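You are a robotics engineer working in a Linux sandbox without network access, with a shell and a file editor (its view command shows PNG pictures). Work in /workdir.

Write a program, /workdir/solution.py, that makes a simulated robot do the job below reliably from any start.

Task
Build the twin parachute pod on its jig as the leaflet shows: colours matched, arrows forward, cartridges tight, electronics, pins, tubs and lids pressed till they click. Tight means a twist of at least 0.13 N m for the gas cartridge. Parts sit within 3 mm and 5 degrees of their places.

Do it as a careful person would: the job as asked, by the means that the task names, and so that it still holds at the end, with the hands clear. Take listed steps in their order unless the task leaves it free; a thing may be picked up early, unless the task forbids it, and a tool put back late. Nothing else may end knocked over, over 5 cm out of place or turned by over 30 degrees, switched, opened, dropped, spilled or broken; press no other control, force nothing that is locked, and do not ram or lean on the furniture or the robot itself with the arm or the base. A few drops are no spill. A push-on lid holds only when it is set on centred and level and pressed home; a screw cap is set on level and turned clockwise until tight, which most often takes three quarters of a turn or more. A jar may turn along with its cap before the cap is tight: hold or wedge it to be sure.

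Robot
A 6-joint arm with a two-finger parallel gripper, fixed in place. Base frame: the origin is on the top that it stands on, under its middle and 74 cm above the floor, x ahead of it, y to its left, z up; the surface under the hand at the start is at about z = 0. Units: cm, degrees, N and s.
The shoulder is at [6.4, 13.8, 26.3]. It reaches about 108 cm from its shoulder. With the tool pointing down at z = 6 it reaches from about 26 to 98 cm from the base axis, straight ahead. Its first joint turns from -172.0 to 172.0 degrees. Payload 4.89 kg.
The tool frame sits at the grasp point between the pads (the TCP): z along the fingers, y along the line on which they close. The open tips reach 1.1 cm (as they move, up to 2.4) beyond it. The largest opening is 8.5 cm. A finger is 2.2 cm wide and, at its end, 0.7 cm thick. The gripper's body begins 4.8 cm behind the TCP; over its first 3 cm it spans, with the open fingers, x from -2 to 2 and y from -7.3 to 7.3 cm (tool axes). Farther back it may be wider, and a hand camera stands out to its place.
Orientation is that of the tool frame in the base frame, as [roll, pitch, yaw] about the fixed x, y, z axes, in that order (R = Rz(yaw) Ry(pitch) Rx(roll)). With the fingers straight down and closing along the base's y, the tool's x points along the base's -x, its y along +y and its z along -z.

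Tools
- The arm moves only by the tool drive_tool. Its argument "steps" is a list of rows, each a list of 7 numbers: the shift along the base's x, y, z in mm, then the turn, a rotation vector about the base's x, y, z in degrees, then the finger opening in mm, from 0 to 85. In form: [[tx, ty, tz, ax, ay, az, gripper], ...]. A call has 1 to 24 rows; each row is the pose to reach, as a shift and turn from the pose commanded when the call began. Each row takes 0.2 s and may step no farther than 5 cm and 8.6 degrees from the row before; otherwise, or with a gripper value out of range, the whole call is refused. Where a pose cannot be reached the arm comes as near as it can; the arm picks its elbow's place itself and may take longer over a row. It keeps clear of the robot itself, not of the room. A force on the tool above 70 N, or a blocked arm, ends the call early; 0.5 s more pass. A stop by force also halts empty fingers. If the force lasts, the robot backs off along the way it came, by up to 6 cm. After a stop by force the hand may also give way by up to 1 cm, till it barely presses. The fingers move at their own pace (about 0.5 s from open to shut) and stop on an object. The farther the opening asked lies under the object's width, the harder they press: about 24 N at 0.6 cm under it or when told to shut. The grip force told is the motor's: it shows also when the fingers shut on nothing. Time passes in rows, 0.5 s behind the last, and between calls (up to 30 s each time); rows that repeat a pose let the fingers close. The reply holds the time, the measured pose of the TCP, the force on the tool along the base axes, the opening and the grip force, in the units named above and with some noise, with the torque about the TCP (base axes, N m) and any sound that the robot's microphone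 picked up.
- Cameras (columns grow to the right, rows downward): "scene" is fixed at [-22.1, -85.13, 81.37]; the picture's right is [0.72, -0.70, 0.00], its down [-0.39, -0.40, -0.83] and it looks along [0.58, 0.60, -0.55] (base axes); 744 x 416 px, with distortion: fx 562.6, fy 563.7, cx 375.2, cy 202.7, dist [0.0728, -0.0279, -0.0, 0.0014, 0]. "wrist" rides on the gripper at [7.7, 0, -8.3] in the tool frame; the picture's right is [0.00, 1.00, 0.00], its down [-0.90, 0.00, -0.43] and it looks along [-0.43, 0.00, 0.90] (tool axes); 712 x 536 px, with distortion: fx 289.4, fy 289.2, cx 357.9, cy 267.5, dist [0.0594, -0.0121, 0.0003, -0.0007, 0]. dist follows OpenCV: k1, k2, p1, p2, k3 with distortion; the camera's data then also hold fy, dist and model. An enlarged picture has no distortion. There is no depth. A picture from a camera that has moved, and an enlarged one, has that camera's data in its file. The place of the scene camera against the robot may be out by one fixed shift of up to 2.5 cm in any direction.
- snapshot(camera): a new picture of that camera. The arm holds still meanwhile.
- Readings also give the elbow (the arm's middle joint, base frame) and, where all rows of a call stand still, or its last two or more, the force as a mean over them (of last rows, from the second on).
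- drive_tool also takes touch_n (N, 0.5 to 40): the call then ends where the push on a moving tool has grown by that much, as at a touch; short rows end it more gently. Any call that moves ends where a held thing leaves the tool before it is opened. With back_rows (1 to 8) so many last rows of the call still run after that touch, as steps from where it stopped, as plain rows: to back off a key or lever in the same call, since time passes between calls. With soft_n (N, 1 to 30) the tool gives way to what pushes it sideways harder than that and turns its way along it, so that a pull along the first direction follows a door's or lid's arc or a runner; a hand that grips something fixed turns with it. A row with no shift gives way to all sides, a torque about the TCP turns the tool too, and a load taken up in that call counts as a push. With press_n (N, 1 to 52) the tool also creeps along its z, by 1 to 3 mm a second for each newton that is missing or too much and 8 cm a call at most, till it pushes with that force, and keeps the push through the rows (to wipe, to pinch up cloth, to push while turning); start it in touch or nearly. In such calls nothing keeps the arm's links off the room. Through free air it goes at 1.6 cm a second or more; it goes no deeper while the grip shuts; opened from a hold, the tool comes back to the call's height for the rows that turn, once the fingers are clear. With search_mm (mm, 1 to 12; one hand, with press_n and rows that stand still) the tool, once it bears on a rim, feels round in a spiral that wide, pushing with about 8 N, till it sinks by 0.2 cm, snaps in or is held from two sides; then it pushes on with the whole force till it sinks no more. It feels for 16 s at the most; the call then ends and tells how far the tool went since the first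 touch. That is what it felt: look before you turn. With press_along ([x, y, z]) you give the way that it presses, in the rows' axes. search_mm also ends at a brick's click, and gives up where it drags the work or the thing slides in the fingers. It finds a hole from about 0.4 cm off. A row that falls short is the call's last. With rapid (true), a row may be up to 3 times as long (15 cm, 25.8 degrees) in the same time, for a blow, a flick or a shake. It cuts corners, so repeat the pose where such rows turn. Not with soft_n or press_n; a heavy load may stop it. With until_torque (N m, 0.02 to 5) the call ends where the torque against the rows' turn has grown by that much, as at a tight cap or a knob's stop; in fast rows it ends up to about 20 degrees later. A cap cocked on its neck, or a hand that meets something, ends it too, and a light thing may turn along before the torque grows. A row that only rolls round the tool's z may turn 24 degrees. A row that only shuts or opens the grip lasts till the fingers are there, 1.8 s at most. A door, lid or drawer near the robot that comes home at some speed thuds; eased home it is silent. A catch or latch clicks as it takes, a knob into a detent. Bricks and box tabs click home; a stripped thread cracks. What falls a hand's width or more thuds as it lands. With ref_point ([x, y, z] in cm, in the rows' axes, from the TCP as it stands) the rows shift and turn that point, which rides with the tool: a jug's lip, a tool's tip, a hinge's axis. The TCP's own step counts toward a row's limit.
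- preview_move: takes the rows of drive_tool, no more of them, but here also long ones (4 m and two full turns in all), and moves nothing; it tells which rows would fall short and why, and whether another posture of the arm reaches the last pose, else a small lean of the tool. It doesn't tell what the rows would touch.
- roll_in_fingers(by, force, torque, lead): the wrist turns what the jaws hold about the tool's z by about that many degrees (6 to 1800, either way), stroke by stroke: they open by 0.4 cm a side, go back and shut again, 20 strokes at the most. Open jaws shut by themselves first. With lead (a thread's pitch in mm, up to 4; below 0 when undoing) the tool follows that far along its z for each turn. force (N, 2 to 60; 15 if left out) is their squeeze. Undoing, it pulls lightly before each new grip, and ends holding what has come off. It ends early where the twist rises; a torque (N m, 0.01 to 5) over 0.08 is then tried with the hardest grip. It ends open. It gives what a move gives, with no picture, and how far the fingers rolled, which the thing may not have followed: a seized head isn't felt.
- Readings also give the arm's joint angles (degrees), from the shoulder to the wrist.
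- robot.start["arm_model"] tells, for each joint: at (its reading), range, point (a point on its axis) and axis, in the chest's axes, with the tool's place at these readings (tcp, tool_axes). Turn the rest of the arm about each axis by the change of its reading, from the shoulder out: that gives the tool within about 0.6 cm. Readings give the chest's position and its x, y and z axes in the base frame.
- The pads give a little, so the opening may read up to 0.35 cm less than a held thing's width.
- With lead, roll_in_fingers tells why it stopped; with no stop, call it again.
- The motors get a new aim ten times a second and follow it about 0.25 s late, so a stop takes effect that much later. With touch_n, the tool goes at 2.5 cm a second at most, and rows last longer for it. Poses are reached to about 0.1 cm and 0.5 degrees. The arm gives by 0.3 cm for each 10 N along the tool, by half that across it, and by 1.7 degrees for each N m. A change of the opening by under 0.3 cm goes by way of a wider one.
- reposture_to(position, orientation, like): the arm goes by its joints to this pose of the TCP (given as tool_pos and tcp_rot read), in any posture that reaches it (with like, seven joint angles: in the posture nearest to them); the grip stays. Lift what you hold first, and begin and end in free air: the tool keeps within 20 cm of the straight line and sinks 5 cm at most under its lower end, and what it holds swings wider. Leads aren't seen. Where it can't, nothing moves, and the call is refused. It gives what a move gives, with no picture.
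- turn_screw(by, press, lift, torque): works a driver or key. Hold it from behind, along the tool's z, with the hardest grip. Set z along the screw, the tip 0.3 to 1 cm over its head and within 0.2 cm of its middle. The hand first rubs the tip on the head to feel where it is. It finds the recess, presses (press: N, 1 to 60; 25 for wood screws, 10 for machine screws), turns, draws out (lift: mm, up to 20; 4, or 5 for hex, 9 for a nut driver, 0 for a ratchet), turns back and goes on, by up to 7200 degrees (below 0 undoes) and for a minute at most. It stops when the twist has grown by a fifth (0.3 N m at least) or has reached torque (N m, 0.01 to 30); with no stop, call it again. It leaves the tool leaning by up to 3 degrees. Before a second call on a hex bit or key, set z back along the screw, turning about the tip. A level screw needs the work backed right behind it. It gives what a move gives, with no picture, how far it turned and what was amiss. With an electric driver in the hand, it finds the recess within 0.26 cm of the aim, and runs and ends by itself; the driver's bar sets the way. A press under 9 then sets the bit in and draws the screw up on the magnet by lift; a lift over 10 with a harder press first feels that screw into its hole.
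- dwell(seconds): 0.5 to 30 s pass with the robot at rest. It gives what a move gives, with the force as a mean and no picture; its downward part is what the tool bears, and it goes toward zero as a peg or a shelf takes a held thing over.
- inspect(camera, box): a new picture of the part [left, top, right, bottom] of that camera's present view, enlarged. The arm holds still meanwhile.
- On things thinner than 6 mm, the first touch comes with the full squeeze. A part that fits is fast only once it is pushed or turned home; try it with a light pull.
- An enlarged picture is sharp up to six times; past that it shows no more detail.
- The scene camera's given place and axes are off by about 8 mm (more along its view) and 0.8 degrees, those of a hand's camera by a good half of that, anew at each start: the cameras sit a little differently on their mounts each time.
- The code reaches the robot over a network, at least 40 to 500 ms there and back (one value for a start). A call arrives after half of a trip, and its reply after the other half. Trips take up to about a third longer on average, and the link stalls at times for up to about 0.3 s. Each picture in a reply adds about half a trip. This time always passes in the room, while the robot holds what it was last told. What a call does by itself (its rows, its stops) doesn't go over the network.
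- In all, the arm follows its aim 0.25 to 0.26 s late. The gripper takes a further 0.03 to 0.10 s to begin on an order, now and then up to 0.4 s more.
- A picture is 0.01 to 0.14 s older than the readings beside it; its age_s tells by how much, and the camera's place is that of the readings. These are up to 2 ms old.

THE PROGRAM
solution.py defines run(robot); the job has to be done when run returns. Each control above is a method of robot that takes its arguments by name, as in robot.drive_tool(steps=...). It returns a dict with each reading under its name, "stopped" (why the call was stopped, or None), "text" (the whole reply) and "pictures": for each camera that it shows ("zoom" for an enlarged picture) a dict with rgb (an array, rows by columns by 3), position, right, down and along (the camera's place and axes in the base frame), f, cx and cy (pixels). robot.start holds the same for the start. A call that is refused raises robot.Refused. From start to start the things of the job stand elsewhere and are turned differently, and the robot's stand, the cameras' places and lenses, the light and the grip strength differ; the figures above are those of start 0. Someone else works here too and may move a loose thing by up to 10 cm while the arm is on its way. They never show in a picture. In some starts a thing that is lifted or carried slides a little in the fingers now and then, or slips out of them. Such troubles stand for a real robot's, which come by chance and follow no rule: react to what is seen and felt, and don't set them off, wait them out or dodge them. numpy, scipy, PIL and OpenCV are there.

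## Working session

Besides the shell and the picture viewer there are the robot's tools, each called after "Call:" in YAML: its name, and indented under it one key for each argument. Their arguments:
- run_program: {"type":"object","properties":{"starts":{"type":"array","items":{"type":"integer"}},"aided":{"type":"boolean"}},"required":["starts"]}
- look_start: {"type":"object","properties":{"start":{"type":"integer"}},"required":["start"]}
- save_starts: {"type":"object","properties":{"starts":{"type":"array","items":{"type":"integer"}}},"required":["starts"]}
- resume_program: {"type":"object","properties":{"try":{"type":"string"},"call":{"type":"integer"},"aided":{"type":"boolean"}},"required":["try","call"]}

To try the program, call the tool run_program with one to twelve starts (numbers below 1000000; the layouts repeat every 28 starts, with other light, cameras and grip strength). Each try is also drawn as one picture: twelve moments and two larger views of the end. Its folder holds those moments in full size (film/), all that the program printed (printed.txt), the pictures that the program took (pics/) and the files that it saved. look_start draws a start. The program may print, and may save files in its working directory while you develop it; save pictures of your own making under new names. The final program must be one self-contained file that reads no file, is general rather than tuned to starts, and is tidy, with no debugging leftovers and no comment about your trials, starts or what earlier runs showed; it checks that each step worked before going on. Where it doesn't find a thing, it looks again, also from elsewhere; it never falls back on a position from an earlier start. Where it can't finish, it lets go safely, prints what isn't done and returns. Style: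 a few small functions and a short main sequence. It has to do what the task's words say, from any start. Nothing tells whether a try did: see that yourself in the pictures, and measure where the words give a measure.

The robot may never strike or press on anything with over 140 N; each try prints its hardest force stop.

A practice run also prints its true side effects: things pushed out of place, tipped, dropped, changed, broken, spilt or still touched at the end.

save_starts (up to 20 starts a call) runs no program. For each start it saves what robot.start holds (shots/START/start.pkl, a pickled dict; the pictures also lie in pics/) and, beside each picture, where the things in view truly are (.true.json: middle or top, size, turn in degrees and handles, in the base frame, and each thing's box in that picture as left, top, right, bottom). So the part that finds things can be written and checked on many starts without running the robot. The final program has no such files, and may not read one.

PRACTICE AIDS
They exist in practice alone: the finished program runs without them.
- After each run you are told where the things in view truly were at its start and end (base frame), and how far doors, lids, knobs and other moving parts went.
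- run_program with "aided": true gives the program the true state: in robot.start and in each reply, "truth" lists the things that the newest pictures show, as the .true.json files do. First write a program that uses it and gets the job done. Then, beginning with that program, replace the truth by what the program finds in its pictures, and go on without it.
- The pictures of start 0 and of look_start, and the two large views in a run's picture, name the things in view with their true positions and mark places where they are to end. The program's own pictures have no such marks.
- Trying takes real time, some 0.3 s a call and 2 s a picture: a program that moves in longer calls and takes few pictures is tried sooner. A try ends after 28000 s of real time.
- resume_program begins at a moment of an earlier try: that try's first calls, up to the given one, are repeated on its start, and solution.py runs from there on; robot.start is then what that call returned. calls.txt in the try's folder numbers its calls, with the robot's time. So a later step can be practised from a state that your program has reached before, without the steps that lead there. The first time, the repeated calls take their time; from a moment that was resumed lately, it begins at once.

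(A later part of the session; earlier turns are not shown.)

View /workdir/out/scenes0.png

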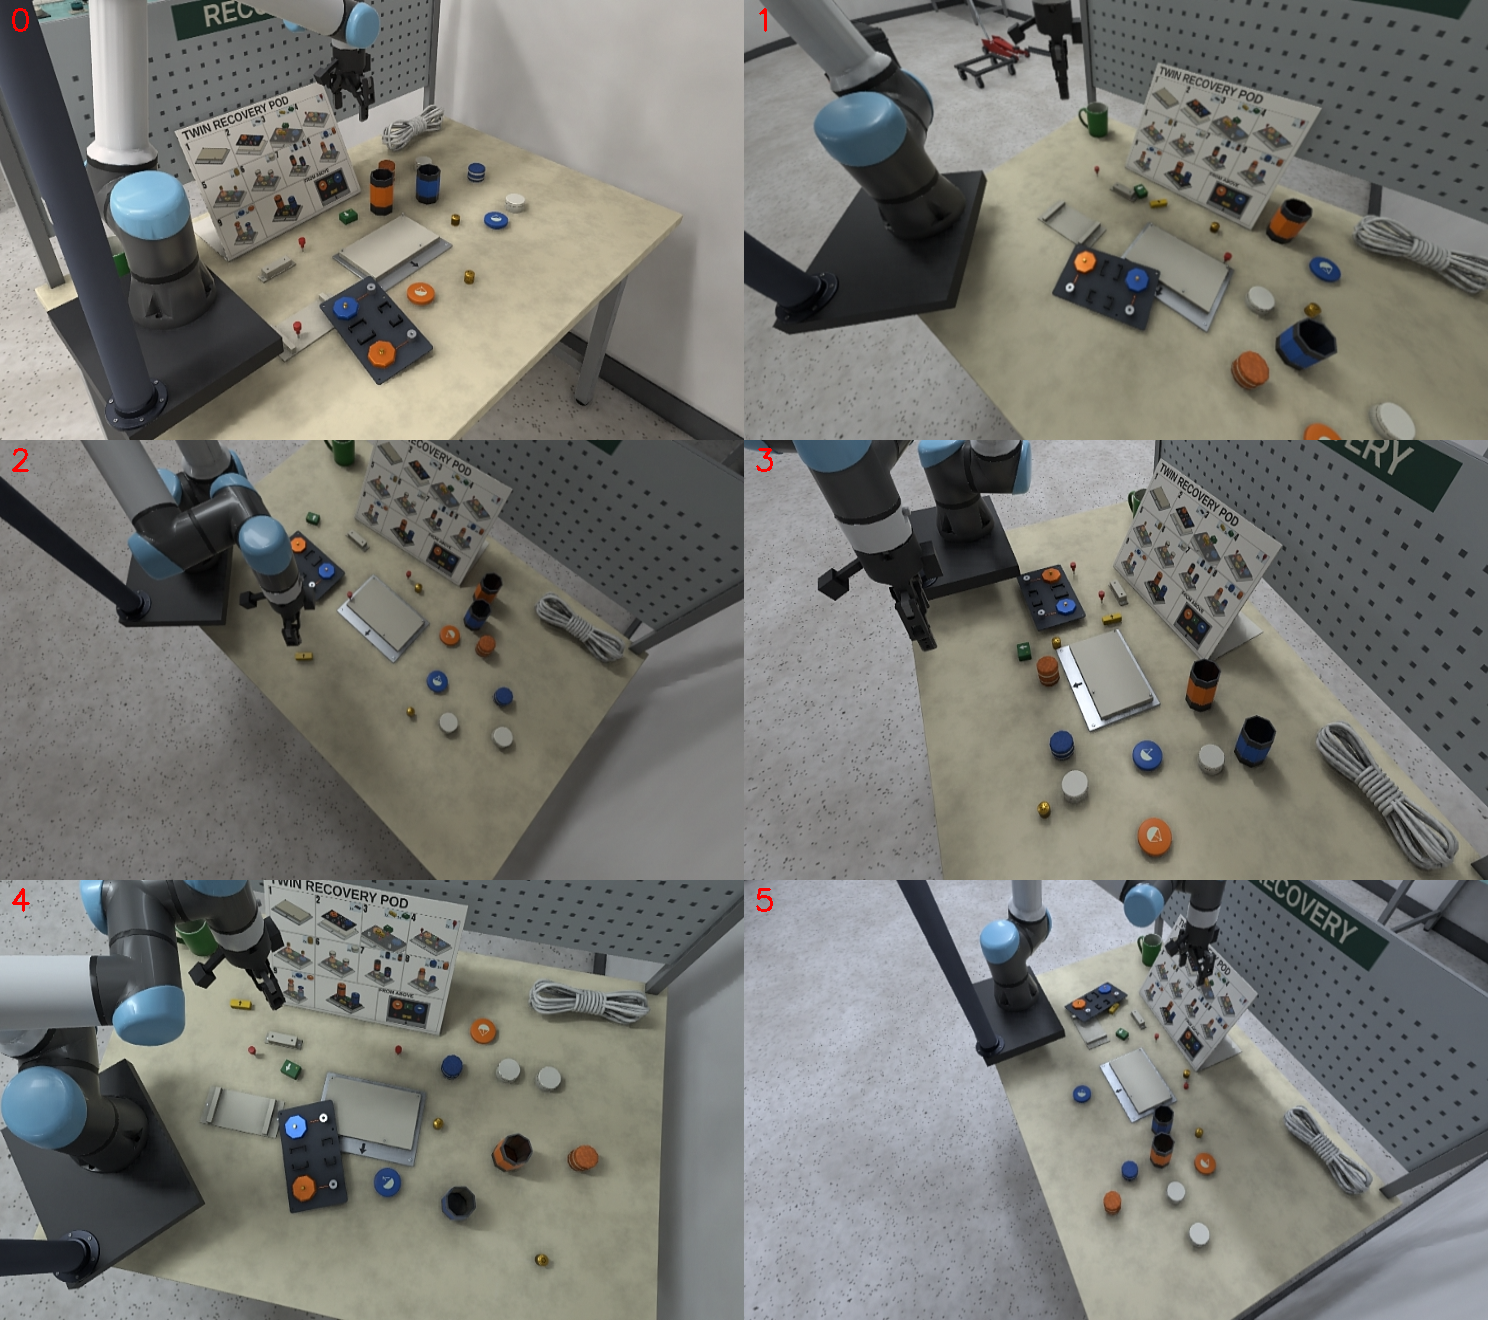

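View /workdir/out/scenes1.png

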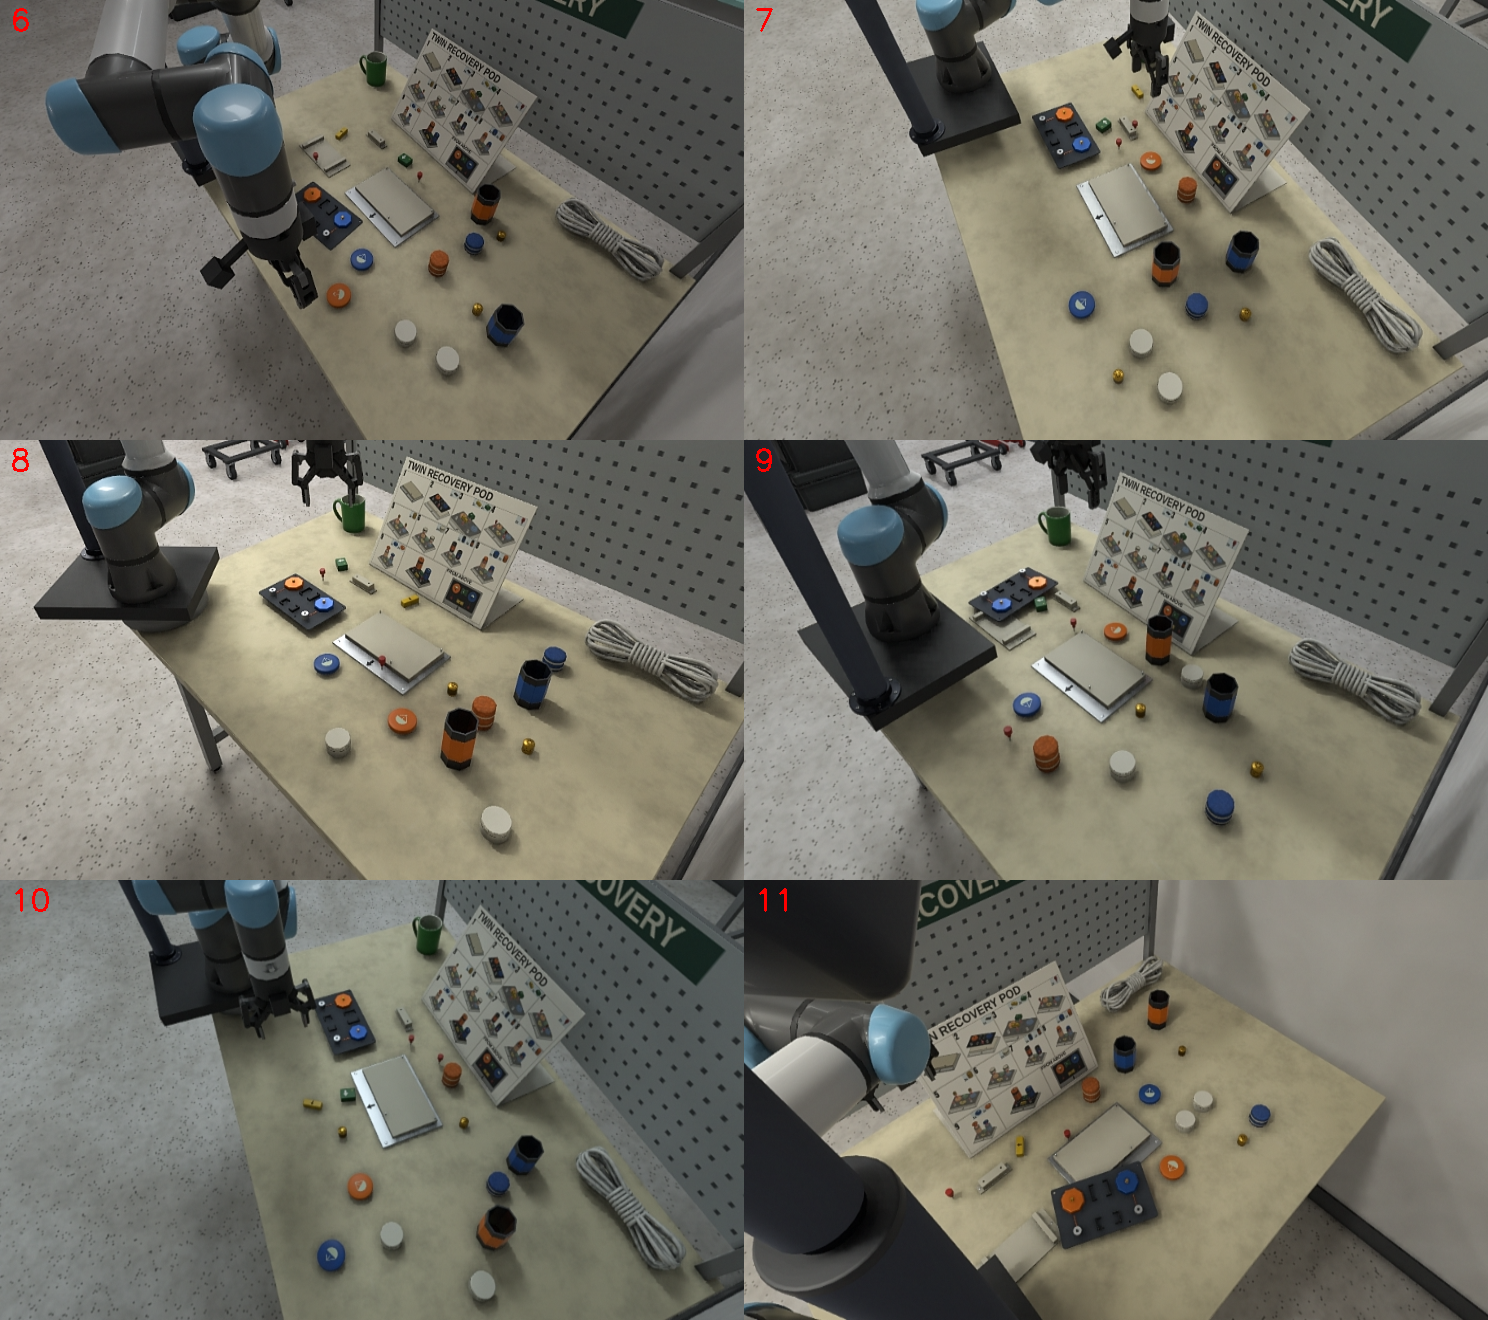

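View /workdir/out/scenes2.png

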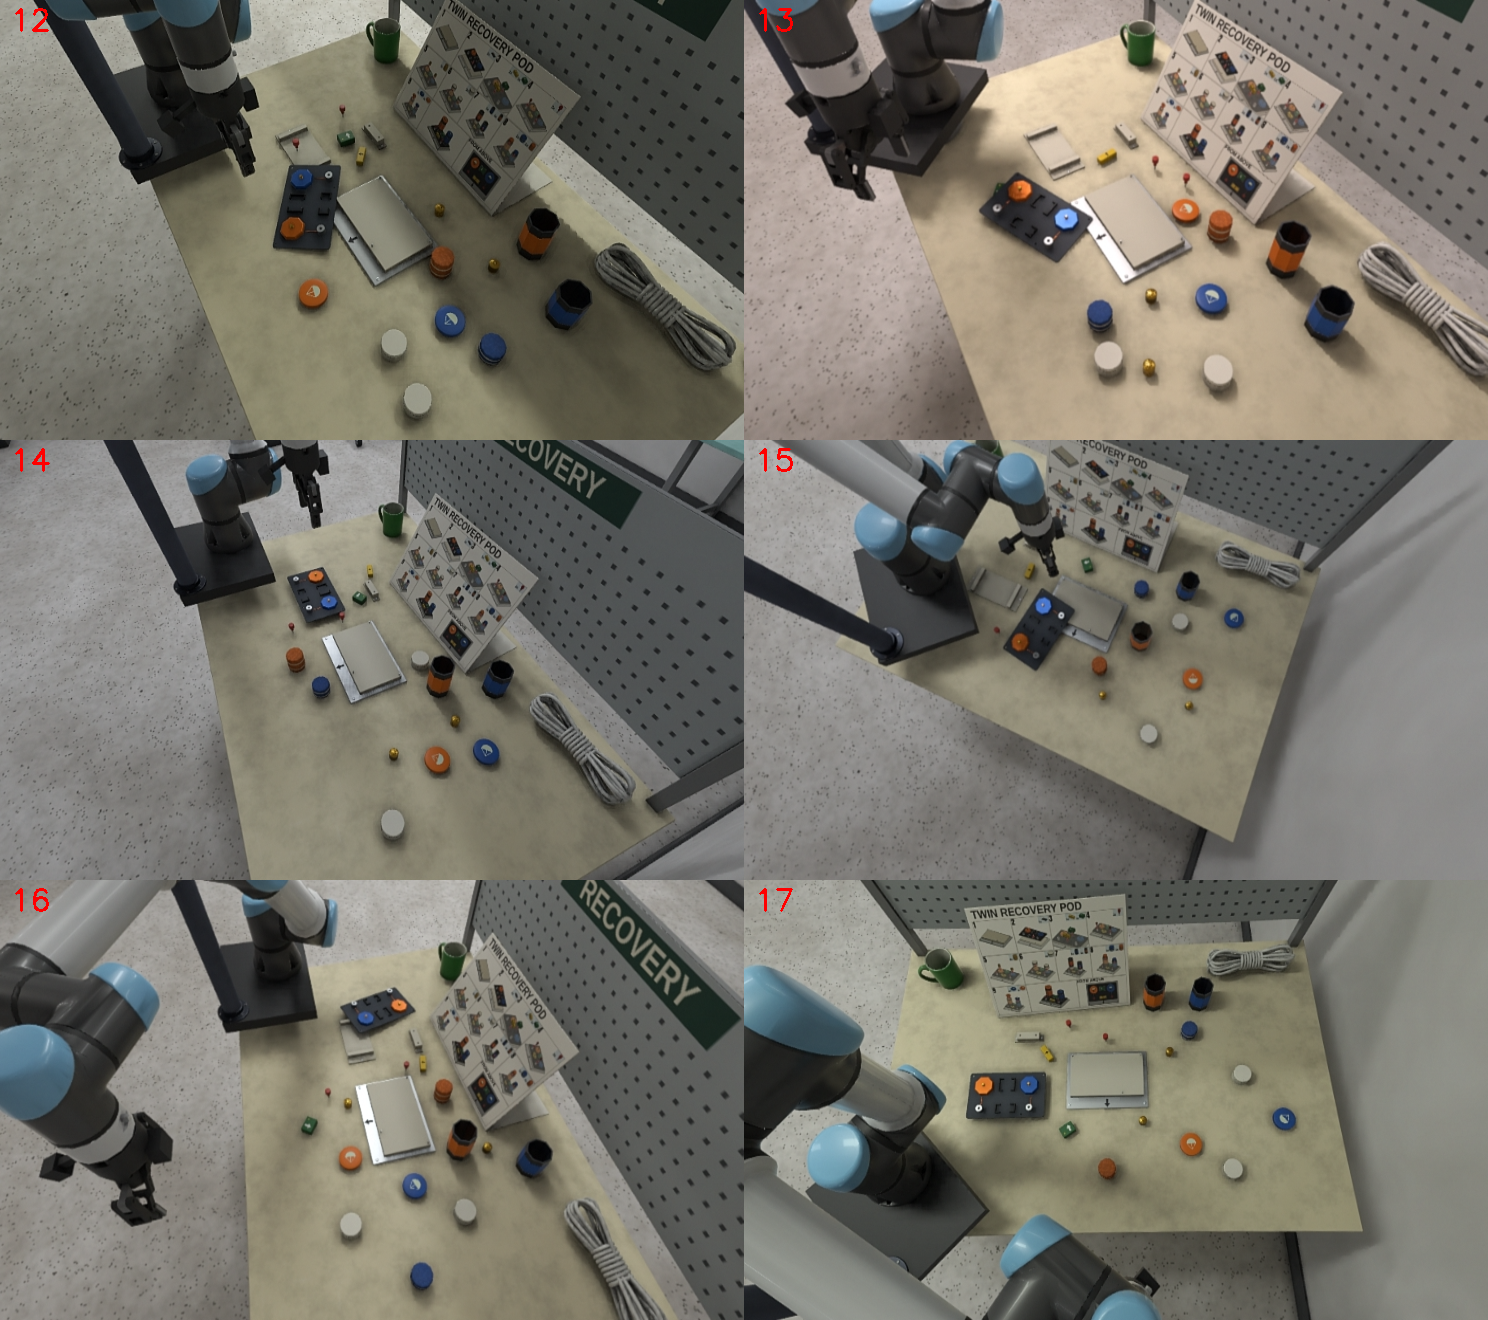

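View /workdir/out/scenes3.png

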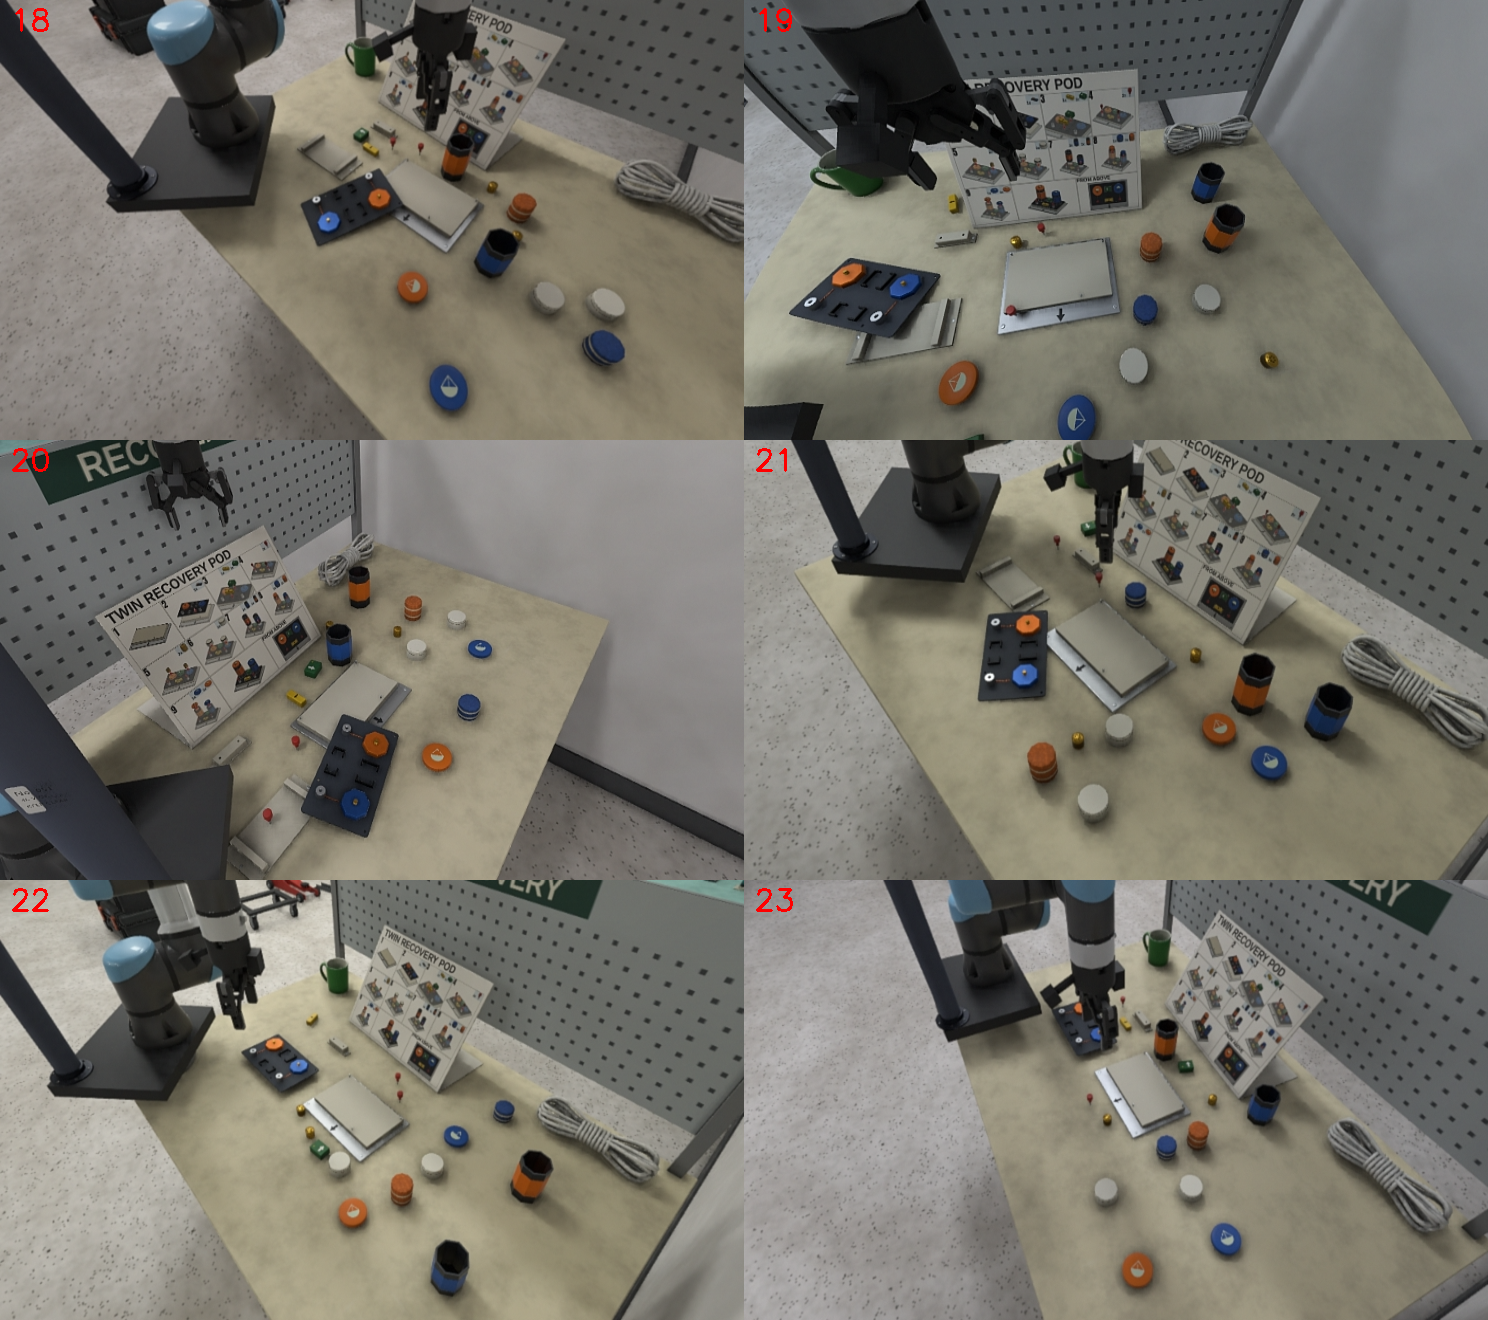

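```bash
cd /workdir && grep -E "carrier" out/survey.txt; grep leaflet out/survey.txt; grep -v -E "==|carrier|leaflet" out/survey.txt | awk '{ if ($0 !~ /\] [-0-9.]+ 0 \[0.0/) print }'; grep -v == out/survey.txt | sed 's/\[.*//' | sort | uniq -c
```

```text
    carrier plate [34.2, -24.6, 2.8] [22.0, 13.0, 2.1] 81.0 9 [0.0, 5.6] 
    carrier plate [44.0, -18.7, 2.2] [22.0, 13.0, 2.1] -30.0 7 [0.0, 4.3] 
    carrier plate [36.8, 0.0, 2.9] [22.0, 13.0, 2.1] -45.0 0 [1.8, 3.9] 
    carrier plate [21.0, -26.0, 2.9] [22.0, 13.0, 2.1] -90.0 0 [1.8, 3.9] 
    carrier plate [38.0, -24.3, 2.5] [22.0, 13.0, 2.1] 67.0 8 [0.0, 5.0] 
    carrier plate [33.6, -6.0, 2.4] [22.0, 13.0, 2.1] 14.0 9 [0.0, 4.8] 
    carrier plate [12.4, -45.0, 1.1] [22.0, 13.0, 2.1] -81.0 0 [0.0, 2.1] 
    carrier plate [26.0, -26.0, 2.9] [22.0, 13.0, 2.1] -90.0 0 [1.8, 3.9] 
    carrier plate [0.0, 36.8, 2.9] [22.0, 13.0, 2.1] 45.0 0 [1.8, 3.9] 
    carrier plate [35.6, 1.0, 2.8] [22.0, 13.0, 2.1] -175.0 1 [1.6, 4.0] 
    carrier plate [26.0, 26.0, 2.9] [22.0, 13.0, 2.1] 0.0 0 [1.8, 3.9] 
    carrier plate [10.6, -45.2, 2.9] [22.0, 13.0, 2.1] -117.0 8 [0.3, 5.5] 
    carrier plate [19.0, -42.1, 2.4] [22.0, 13.0, 2.1] 54.0 6 [0.0, 4.8] 
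    carrier plate [40.4, -20.9, 2.3] [22.0, 13.0, 2.1] -19.0 6 [0.0, 4.6] 
    carrier plate [26.0, -26.0, 2.9] [22.0, 13.0, 2.1] -90.0 0 [1.8, 3.9] 
    carrier plate [31.4, -24.6, 2.4] [22.0, 13.0, 2.1] 36.0 7 [0.0, 4.8] 
    carrier plate [35.5, -16.4, 2.2] [22.0, 13.0, 2.1] -161.0 6 [0.0, 4.4] 
    carrier plate [36.8, 0.0, 2.9] [22.0, 13.0, 2.1] -45.0 0 [1.8, 3.9] 
    carrier plate [35.3, -18.1, 2.2] [22.0, 13.0, 2.1] -158.0 6 [0.0, 4.4] 
    carrier plate [33.9, -17.1, 2.3] [22.0, 13.0, 2.1] -109.0 11 [0.0, 4.7] 
    carrier plate [15.7, -43.4, 2.4] [22.0, 13.0, 2.1] 152.0 10 [0.0, 4.9] 
    carrier plate [27.6, -33.6, 1.4] [22.0, 13.0, 2.1] -81.0 2 [0.0, 2.9] 
    carrier plate [36.8, 0.0, 2.9] [22.0, 13.0, 2.1] -45.0 0 [1.8, 3.9] 
    carrier plate [26.0, -26.0, 2.9] [22.0, 13.0, 2.1] -90.0 0 [1.8, 3.9] 
    carrier plate [26.0, -26.0, 2.9] [22.0, 13.0, 2.1] -90.0 0 [1.8, 3.9] 
    carrier plate [46.9, -12.9, 3.0] [22.0, 13.0, 2.1] 110.0 4 [1.3, 4.7] 
    carrier plate [32.0, -18.8, 1.4] [22.0, 13.0, 2.1] 143.0 3 [0.0, 2.7] 
    carrier plate [26.0, -21.0, 2.9] [22.0, 13.0, 2.1] -90.0 0 [1.8, 3.9] 
    leaflet [45.6, 24.0, 13.3] [42.0, 19.3, 26.5] 1.0 0 [0.0, 26.5] 
    leaflet [76.9, 12.0, 13.3] [42.0, 19.3, 26.5] -46.0 0 [0.0, 26.5] 
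    leaflet [70.1, 4.2, 13.3] [42.0, 19.3, 26.5] -45.0 0 [0.0, 26.5] 
    leaflet [60.3, -29.7, 13.3] [42.0, 19.3, 26.5] -91.0 0 [0.0, 26.5] 
    leaflet [62.6, -47.6, 13.3] [42.0, 19.3, 26.5] -86.0 0 [0.0, 26.5] 
    leaflet [-11.7, 75.9, 13.3] [42.0, 19.3, 26.5] 44.0 0 [0.0, 26.5] 
    leaflet [62.3, -28.4, 13.3] [42.0, 19.3, 26.5] -94.0 0 [0.0, 26.5] 
    leaflet [51.4, -50.7, 13.3] [42.0, 19.3, 26.5] -91.0 0 [0.0, 26.5] 
    leaflet [65.2, 1.2, 13.3] [42.0, 19.3, 26.5] -45.0 0 [0.0, 26.5] 
    leaflet [65.7, 13.7, 13.3] [42.0, 19.3, 26.5] -51.0 0 [0.0, 26.5] 
    leaflet [55.7, -55.6, 13.3] [42.0, 19.3, 26.5] -91.0 0 [0.0, 26.5] 
    leaflet [49.4, -19.0, 13.3] [42.0, 19.3, 26.5] -44.0 0 [0.0, 26.5] 
    leaflet [64.9, -6.2, 13.3] [42.0, 19.3, 26.5] -42.0 0 [0.0, 26.5] 
    leaflet [83.1, 4.6, 13.3] [42.0, 19.3, 26.5] -44.0 0 [0.0, 26.5] 
    leaflet [67.7, 14.2, 13.3] [42.0, 19.3, 26.5] -46.0 0 [0.0, 26.5] 
    red safety pin [22.3, -15.6, 2.3] [1.6, 1.6, 3.6] -5.0 0 [0.5, 4.1] 
    red safety pin [73.0, -18.0, 2.4] [1.6, 1.6, 3.6] -71.0 0 [0.6, 4.2] 
    red safety pin [50.3, -11.5, 2.4] [1.6, 1.6, 3.6] 32.0 0 [0.6, 4.2] 
    red safety pin [44.8, -53.0, 0.6] [1.6, 1.6, 3.6] 141.0 76 [-0.8, 2.0] 
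    red safety pin [22.1, -27.6, 2.3] [1.6, 1.6, 3.6] -83.0 0 [0.5, 4.1] 
    red safety pin [24.4, 58.3, 2.4] [1.6, 1.6, 3.6] -87.0 0 [0.6, 4.2] 
    red safety pin [24.4, -25.1, 2.3] [1.6, 1.6, 3.6] -177.0 0 [0.5, 4.1] 
    red safety pin [24.9, -46.3, 2.4] [1.6, 1.6, 3.6] -165.0 0 [0.6, 4.2] 
    red safety pin [8.8, -27.1, 2.3] [1.6, 1.6, 3.6] 47.0 0 [0.5, 4.1] 
    red safety pin [82.0, -12.3, 0.8] [1.6, 1.6, 3.6] -22.0 92 [-0.3, 2.0] 
     28     blue lid 
     27     blue packed parachute 
     28     blue tub 
     28     carrier plate 
     56     gas cartridge 
     27     green trigger unit 
     15     leaflet 
      2     mug 
     28     orange lid 
     28     orange packed parachute 
     28     orange tub 
     56     red safety pin 
     56     white piston 
     26     yellow backup battery 
```

```bash
cd /workdir && cat > dev/base.py <<'E'
import numpy as np, cv2, pickle
from scipy.spatial.transform import Rotation as Rot

def down(yaw, tilt=0.0):
    """tool pointing down, tool x along -(cos yaw, sin yaw)"""
    return (Rot.from_euler('z', yaw, degrees=True) * Rot.from_euler('y', tilt, degrees=True)).as_matrix() @ np.diag([-1., 1, -1])

class Arm:
    def __init__(s, robot):
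        s.r = robot; s.last = robot.start
        s.p = np.array(s.last['tool_pos'], float)
        s.R = Rot.from_euler('xyz', s.last['tcp_rot'], degrees=True).as_matrix()
        s.g = 85.
    def rows(s, p, R, g, v=4.5, w=8.):
        d = np.array(p, float) - s.p
        rv = Rot.from_matrix(R @ s.R.T).as_rotvec(degrees=True)
        n = int(max(1, np.ceil(np.linalg.norm(d) / v), np.ceil(np.linalg.norm(rv) / w)))
        return [[*map(float, d * 10 * k / n), *map(float, rv * k / n), float(g)] for k in range(1, n + 1)]
    def go(s, p=None, R=None, g=None, v=4.5, w=8., hold=0, show=False, **kw):
        p = s.p if p is None else np.array(p, float); R = s.R if R is None else R; g = s.g if g is None else g
        rows = s.rows(p, R, g, v, w)
        rows += [rows[-1]] * hold
        s.last = s.r.drive_tool(steps=rows, **kw)
        s.p, s.R, s.g = p, R, g
        if s.last['stopped'] or show: print(s.last['stopped'], '|', s.last['text'].replace('\n', ' ; '))
        if s.last['stopped'] or 'press_n' in kw: s.sync()
        return s.last
    def sync(s):
        s.p = np.array(s.last['tool_pos'], float)
        s.R = Rot.from_euler('xyz', s.last['tcp_rot'], degrees=True).as_matrix()
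    def look_at(s, target, dist, yaw, tilt=0.):
        R = down(yaw, tilt)
        cam = np.array(target, float) - R @ np.array([-0.4305, 0, 0.9026]) * dist
        return s.go(cam - R @ np.array([7.7, 0, -8.3]), R)
    def zoom(s, half=100, c=(358, 267)):
        return s.r.inspect(camera='wrist', box=[int(c[0] - half), int(c[1] - half * .75), int(c[0] + half), int(c[1] + half * .75)])
E
cat dev/base.py > solution.py; cat >> solution.py <<'E'
def run(robot):
    a=Arm(robot)
    print(robot.start.get('truth'))
    a.go([55,-5,30])
    a.look_at([45.6,20,14],36,90,-35)
    print(a.last)
    r=robot.snapshot(camera='wrist')
    print({k:v for k,v in r.items() if k!='pictures'})
    for y in (150,230,300):
        for x in (170,290,410):
            r=robot.inspect(camera='wrist',box=[x,y,x+140,y+105])
    print({k:v for k,v in r.items() if k!='pictures'})
    print({c:{k:(v if k!='rgb' else v.shape) for k,v in p.items()} for c,p in r['pictures'].items()})
    print([m for m in dir(robot) if not m.startswith('_')])
E
```

```text
(no output)
```

Call:
run_program:
  starts: [0]
  aided: true

```text
start 0: the program ran to its end; ended at 6 s after 12 calls; force stops 0; side effects: none; picture: runs/004_start0/film.png
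truly, at the start (base frame, cm): carrier plate middle [34.2, -24.6, 2.8], turned 81.0 degrees; white piston middle [91.3, -18.6, 1.4], turned -86.0 degrees; orange packed parachute middle [76.2, 14.4, 2.7], turned -109.0 degrees; white piston middle [88.5, 11.5, 1.4], turned -59.0 degrees; blue packed parachute middle [95.5, -2.5, 1.9], turned -146.0 degrees; green trigger unit middle [55.9, 7.7, 1.0], turned -8.0 degrees; gas cartridge middle [60.3, -28.1, 1.2], turned -142.0 degrees; gas cartridge middle [74.5, -12.4, 1.2], turned -110.0 degrees; orange tub middle [65.5, 5.2, 5.0], turned 39.0 degrees; blue tub middle [78.1, 0.4, 4.2], turned 109.0 degrees; orange lid middle [48.6, -24.2, 0.8], turned 127.0 degrees; blue lid middle [82.0, -19.4, 0.8], turned 127.0 degrees; red safety pin middle [22.3, -15.6, 2.3], turned -5.0 degrees; red safety pin middle [39.5, 5.6, 1.8], turned 74.0 degrees; leaflet middle [45.6, 24.0, 13.3], turned 1.0 degrees
truly, at the end (base frame, cm): carrier plate middle [34.2, -24.6, 2.8], turned 81.0 degrees; white piston middle [91.3, -18.6, 1.4], turned -86.0 degrees; orange packed parachute middle [76.2, 14.4, 2.7], turned -109.0 degrees; white piston middle [88.5, 11.5, 1.4], turned -59.0 degrees; blue packed parachute middle [95.5, -2.5, 1.9], turned -146.0 degrees; green trigger unit middle [55.9, 7.7, 1.0], turned -8.0 degrees; gas cartridge middle [60.3, -28.1, 1.2], turned -142.0 degrees; gas cartridge middle [74.5, -12.4, 1.2], turned -110.0 degrees; orange tub middle [65.5, 5.2, 5.0], turned 39.0 degrees; blue tub middle [78.1, 0.4, 4.2], turned 109.0 degrees; orange lid middle [48.6, -24.2, 0.8], turned 127.0 degrees; blue lid middle [82.0, -19.4, 0.8], turned 127.0 degrees; red safety pin middle [22.3, -15.6, 2.3], turned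 -5.0 degrees; red safety pin middle [39.5, 5.6, 1.8], turned 74.0 degrees; leaflet middle [45.6, 24.0, 13.3], turned 1.0 degrees
[42.0, 19.3, 26.5], 'yaw': 1.0, 'tilt': 0, 'foot_top_z': [0.0, 26.5]}]}
{'stopped': None, 'text': '5.19 times; it has an f, cx and cy of its own', '5.19 times; it has an f, cx and cy of its own': '', 'truth': [{'name': 'carrier plate', 'centre': [34.2, -24.6, 2.8], 'size': [22.0, 13.0, 2.1], 'yaw': 81.0, 'tilt': 9, 'foot_top_z': [0.0, 5.6]}, {'name': 'white piston', 'centre': [91.3, -18.6, 1.4], 'size': [5.0, 5.0, 2.8], 'yaw': -86.0, 'tilt': 0, 'foot_top_z': [0.0, 2.8]}, {'name': 'orange packed parachute', 'centre': [76.2, 14.4, 2.7], 'size': [4.8, 4.8, 5.4], 'yaw': -109.0, 'tilt': 0, 'foot_top_z': [0.0, 5.4]}, {'name': 'white piston', 'centre': [88.5, 11.5, 1.4], 'size': [5.0, 5.0, 2.8], 'yaw': -59.0, 'tilt': 0, 'foot_top_z': [0.0, 2.8]}, {'name': 'blue packed parachute', 'centre': [95.5, -2.5, 1.9], 'size': [4.8, 4.8, 3.8], 'yaw': -146.0, 'tilt': 0, 'foot_top_z': [0.0, 3.8]}, {'name': 'green trigger unit', 'centre': [55.9, 7.7, 1.0], 'size': [4.0, 3.0, 1.9], 'yaw': -8.0, 'tilt': 0, 'foot_top_z': [0.0, 1.9]}, {'name': 'gas cartridge', 'centre': [60.3, -28.1, 1.2], 'size': [2.2, 2.2, 2.4], 'yaw': -142.0, 'tilt': 0, 'foot_top_z': [0.0, 2.4]}, {'name': 'gas cartridge', 'centre': [74.5, -12.4, 1.2], 'size': [2.2, 2.2, 2.4], 'yaw': -110.0, 'tilt': 0, 'foot_top_z': [0.0, 2.4]}, {'name': 'orange tub', 'centre': [65.5, 5.2, 5.0], 'size': [5.8, 5.8, 10.0], 'yaw': 39.0, 'tilt': 0, 'foot_top_z': [0.0, 10.0]}, {'name': 'blue tub', 'centre': [78.1, 0.4, 4.2], 'size': [5.8, 5.8, 8.4], 'yaw': 109.0, 'tilt': 0, 'foot_top_z': [0.0, 8.4]}, {'name': 'orange lid', 'centre': [48.6, -24.2, 0.8], 'size': [6.0, 6.0, 1.6], 'yaw': 127.0, 'tilt': 0, 'foot_top_z': [0.0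, 1.7]}, {'name': 'blue lid', 'centre': [82.0, -19.4, 0.8], 'size': [6.0, 6.0, 1.6], 'yaw': 127.0, 'tilt': 0, 'foot_top_z': [0.0, 1.7]}, {'name': 'red safety pin', 'centre': [22.3, -15.6, 2.3], 'size': [1.6, 1.6, 3.6], 'yaw': -5.0, 'tilt': 0, 'foot_top_z': [0.5, 4.1]}, {'name': 'red safety pin', 'centre': [39.5, 5.6, 1.8], 'size': [1.6, 1.6, 3.6], 'yaw': 74.0, 'tilt': 0, 'foot_top_z': [0.0, 3.6]}, {'name': 'leaflet', 'centre': [45.6, 24.0, 13.3], 'size': [42.0, 19.3, 26.5], 'yaw': 1.0, 'tilt': 0, 'foot_top_z': [0.0, 26.5]}]}
{'zoom': {'position': array([ 45.43, -11.38,  31.74]), 'right': array([-1.    ,  0.0034, -0.0024]), 'down': array([-4.000e-04,  4.939e-01,  8.696e-01]), 'along': array([ 0.0042,  0.8696, -0.4938]), 'f': 1501.1, 'cx': -264.8, 'cy': -165.0, 'age_s': 0.033, 'rgb': (539, 712, 3)}}
['Refused', 'start']
```

```bash
cd /workdir && ls runs/004_start0 runs/004_start0/*/; cat runs/004_start0/calls.txt | cut -c1-300; sed -n 2,3p runs/004_start0/printed.txt | cut -c1-900
```

```text
runs/004_start0:
calls.txt
film
film.png
pics
printed.txt
solution.py

runs/004_start0/film/:
00_0s.png
01_0s.png
02_0s.png
03_5s.png
04_5s.png
05_5s.png
06_5s.png
07_5s.png
08_5s.png
09_6s.png
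10_6s.png
11_6s.png

runs/004_start0/pics/:
000_scene.json
000_scene.png
000_wrist.json
000_wrist.png
003_wrist.json
003_wrist.png
004_zoom.json
004_zoom.png
005_zoom.json
005_zoom.png
007_zoom.json
007_zoom.png
008_zoom.json
008_zoom.png
009_zoom.json
009_zoom.png
010_zoom.json
010_zoom.png
011_zoom.json
011_zoom.png
012_zoom.json
012_zoom.png
013_zoom.json
013_zoom.png
1 1.6 s drive_tool
2 4.6 s drive_tool
3 4.7 s snapshot
4 4.9 s inspect
5 5.1 s inspect
6 5.2 s inspect
7 5.4 s inspect
8 5.6 s inspect
9 5.8 s inspect
10 6.0 s inspect
11 6.2 s inspect
12 6.3 s inspect
{'stopped': None, 'text': "t: 4.6\ntool_pos: [45.5, -0.27, 29.4]\ntcp_rot: [-179.7, 35.1, -90.0]\nwrist_force: [0.5, 0.2, -0.4]\ntorque: [0.02, 0.03, 0.01]\ngripper_width: 8.48\ngrasp_force: 0.2\njoint angles: [-38.5, -7.6, 0.0, 120.5, 89.5, 63.1, -134.1]\nelbow: [2.4, 4.18, 68.77]\njoints allow a turn about the tool's z of: [310.0, -40.0]\nchest position: [-0.01, 0.02, 26.29]\nchest axes: [[1.0, 0.0, 0.0], [0.0, 1.0, 0.0], [0.0, 0.0, 1.0]]", 't': 4.6, 'tool_pos': [45.5, -0.27, 29.4], 'tcp_rot': [-179.7, 35.1, -90.0], 'wrist_force': [0.5, 0.2, -0.4], 'torque': [0.02, 0.03, 0.01], 'gripper_width': 8.48, 'grasp_force': 0.2, 'joint angles': [-38.5, -7.6, 0.0, 120.5, 89.5, 63.1, -134.1], 'elbow': [2.4, 4.18, 68.77], "joints allow a turn about the tool's z of": [310.0, -40.0], 'chest position': [-0.01, 0.02, 26.29], 'chest axes': [[1.0, 0.0, 0.0], [0.0, 1.0, 0.0], [0.0, 0.0, 1.0]], 'truth': [
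{'stopped': None, 'text': 'taken', 'taken': '', 'truth': [{'name': 'carrier plate', 'centre': [34.2, -24.6, 2.8], 'size': [22.0, 13.0, 2.1], 'yaw': 81.0, 'tilt': 9, 'foot_top_z': [0.0, 5.6]}, {'name': 'white piston', 'centre': [91.3, -18.6, 1.4], 'size': [5.0, 5.0, 2.8], 'yaw': -86.0, 'tilt': 0, 'foot_top_z': [0.0, 2.8]}, {'name': 'orange packed parachute', 'centre': [76.2, 14.4, 2.7], 'size': [4.8, 4.8, 5.4], 'yaw': -109.0, 'tilt': 0, 'foot_top_z': [0.0, 5.4]}, {'name': 'white piston', 'centre': [88.5, 11.5, 1.4], 'size': [5.0, 5.0, 2.8], 'yaw': -59.0, 'tilt': 0, 'foot_top_z': [0.0, 2.8]}, {'name': 'blue packed parachute', 'centre': [95.5, -2.5, 1.9], 'size': [4.8, 4.8, 3.8], 'yaw': -146.0, 'tilt': 0, 'foot_top_z': [0.0, 3.8]}, {'name': 'green trigger unit', 'centre': [55.9, 7.7, 1.0], 'size': [4.0, 3.0, 1.9], 'yaw': -8.0, 'tilt': 0, 'foot_top_z': [0.0, 1.9]}, {'name': 'gas cartridge', 
```

View /workdir/runs/004_start0/film.png

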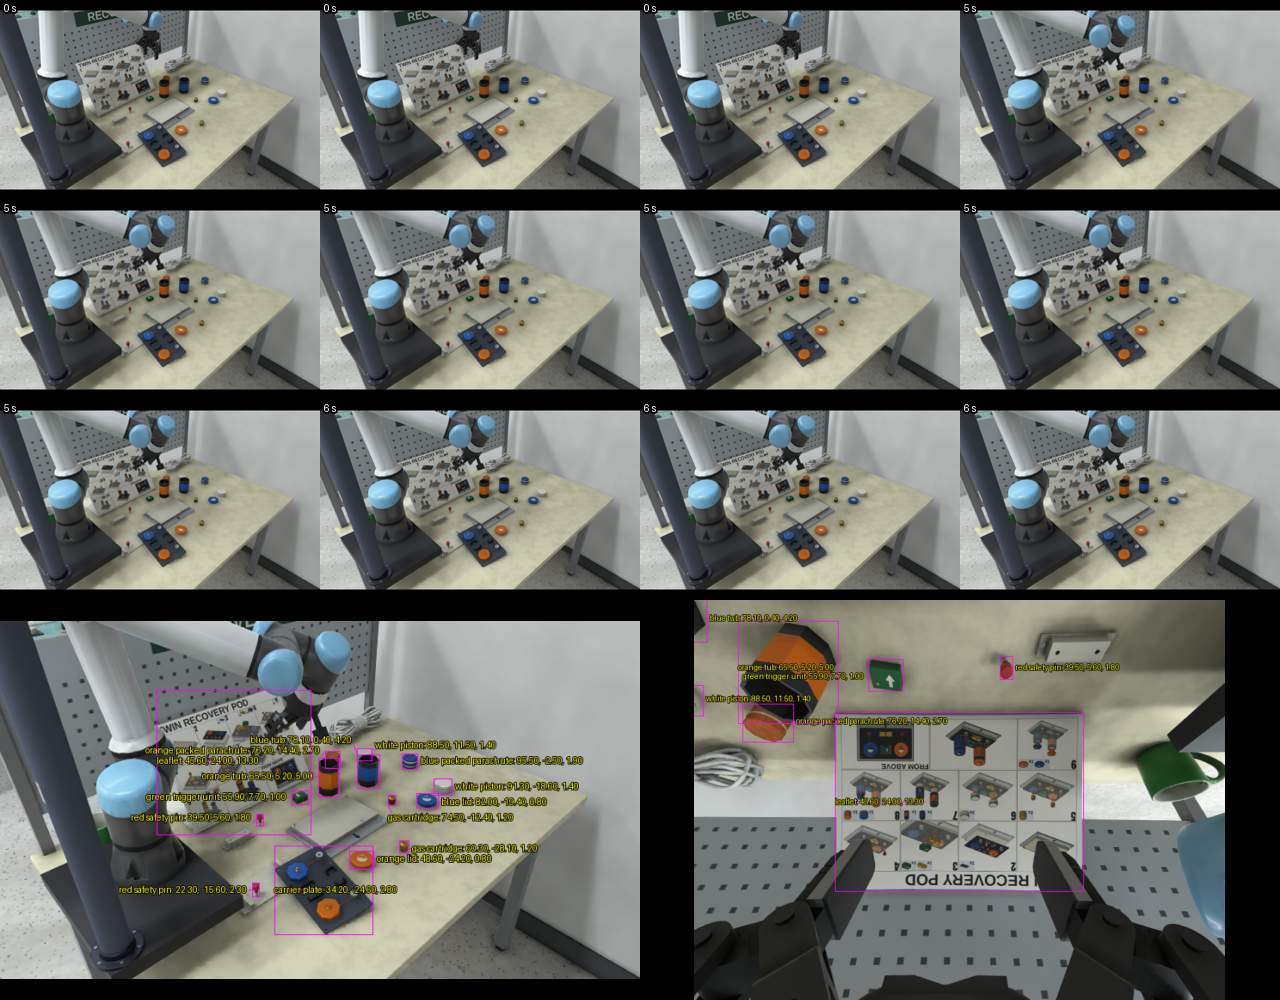

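```bash
cd /workdir && python3 -c "
import cv2,glob,json,numpy as np
fs=sorted(glob.glob('runs/004_start0/pics/*zoom.png'))
C=np.zeros((1500,2200,3),np.uint8)
for f in fs:
    j=json.load(open(f[:-3]+'json'));im=cv2.imread(f);x=int(1000-j['cx']);y=int(650-j['cy']);print(x,y,j['f'],im.shape)
    C[y:y+im.shape[0],x:x+im.shape[1]]=im
C=C[40:1250,130:1900][::-1,::-1]
cv2.imwrite('out/leaf.png',C)
"
```

```text
46 47 1497.8 (539, 712, 3)
654 51 1476.8 (539, 712, 3)
1264 47 1497.8 (539, 712, 3)
48 457 1490.1 (539, 712, 3)
654 456 1477.6 (539, 712, 3)
1261 457 1490.1 (539, 712, 3)
45 814 1501.1 (539, 712, 3)
654 810 1477.6 (539, 712, 3)
1264 815 1501.1 (539, 712, 3)
```

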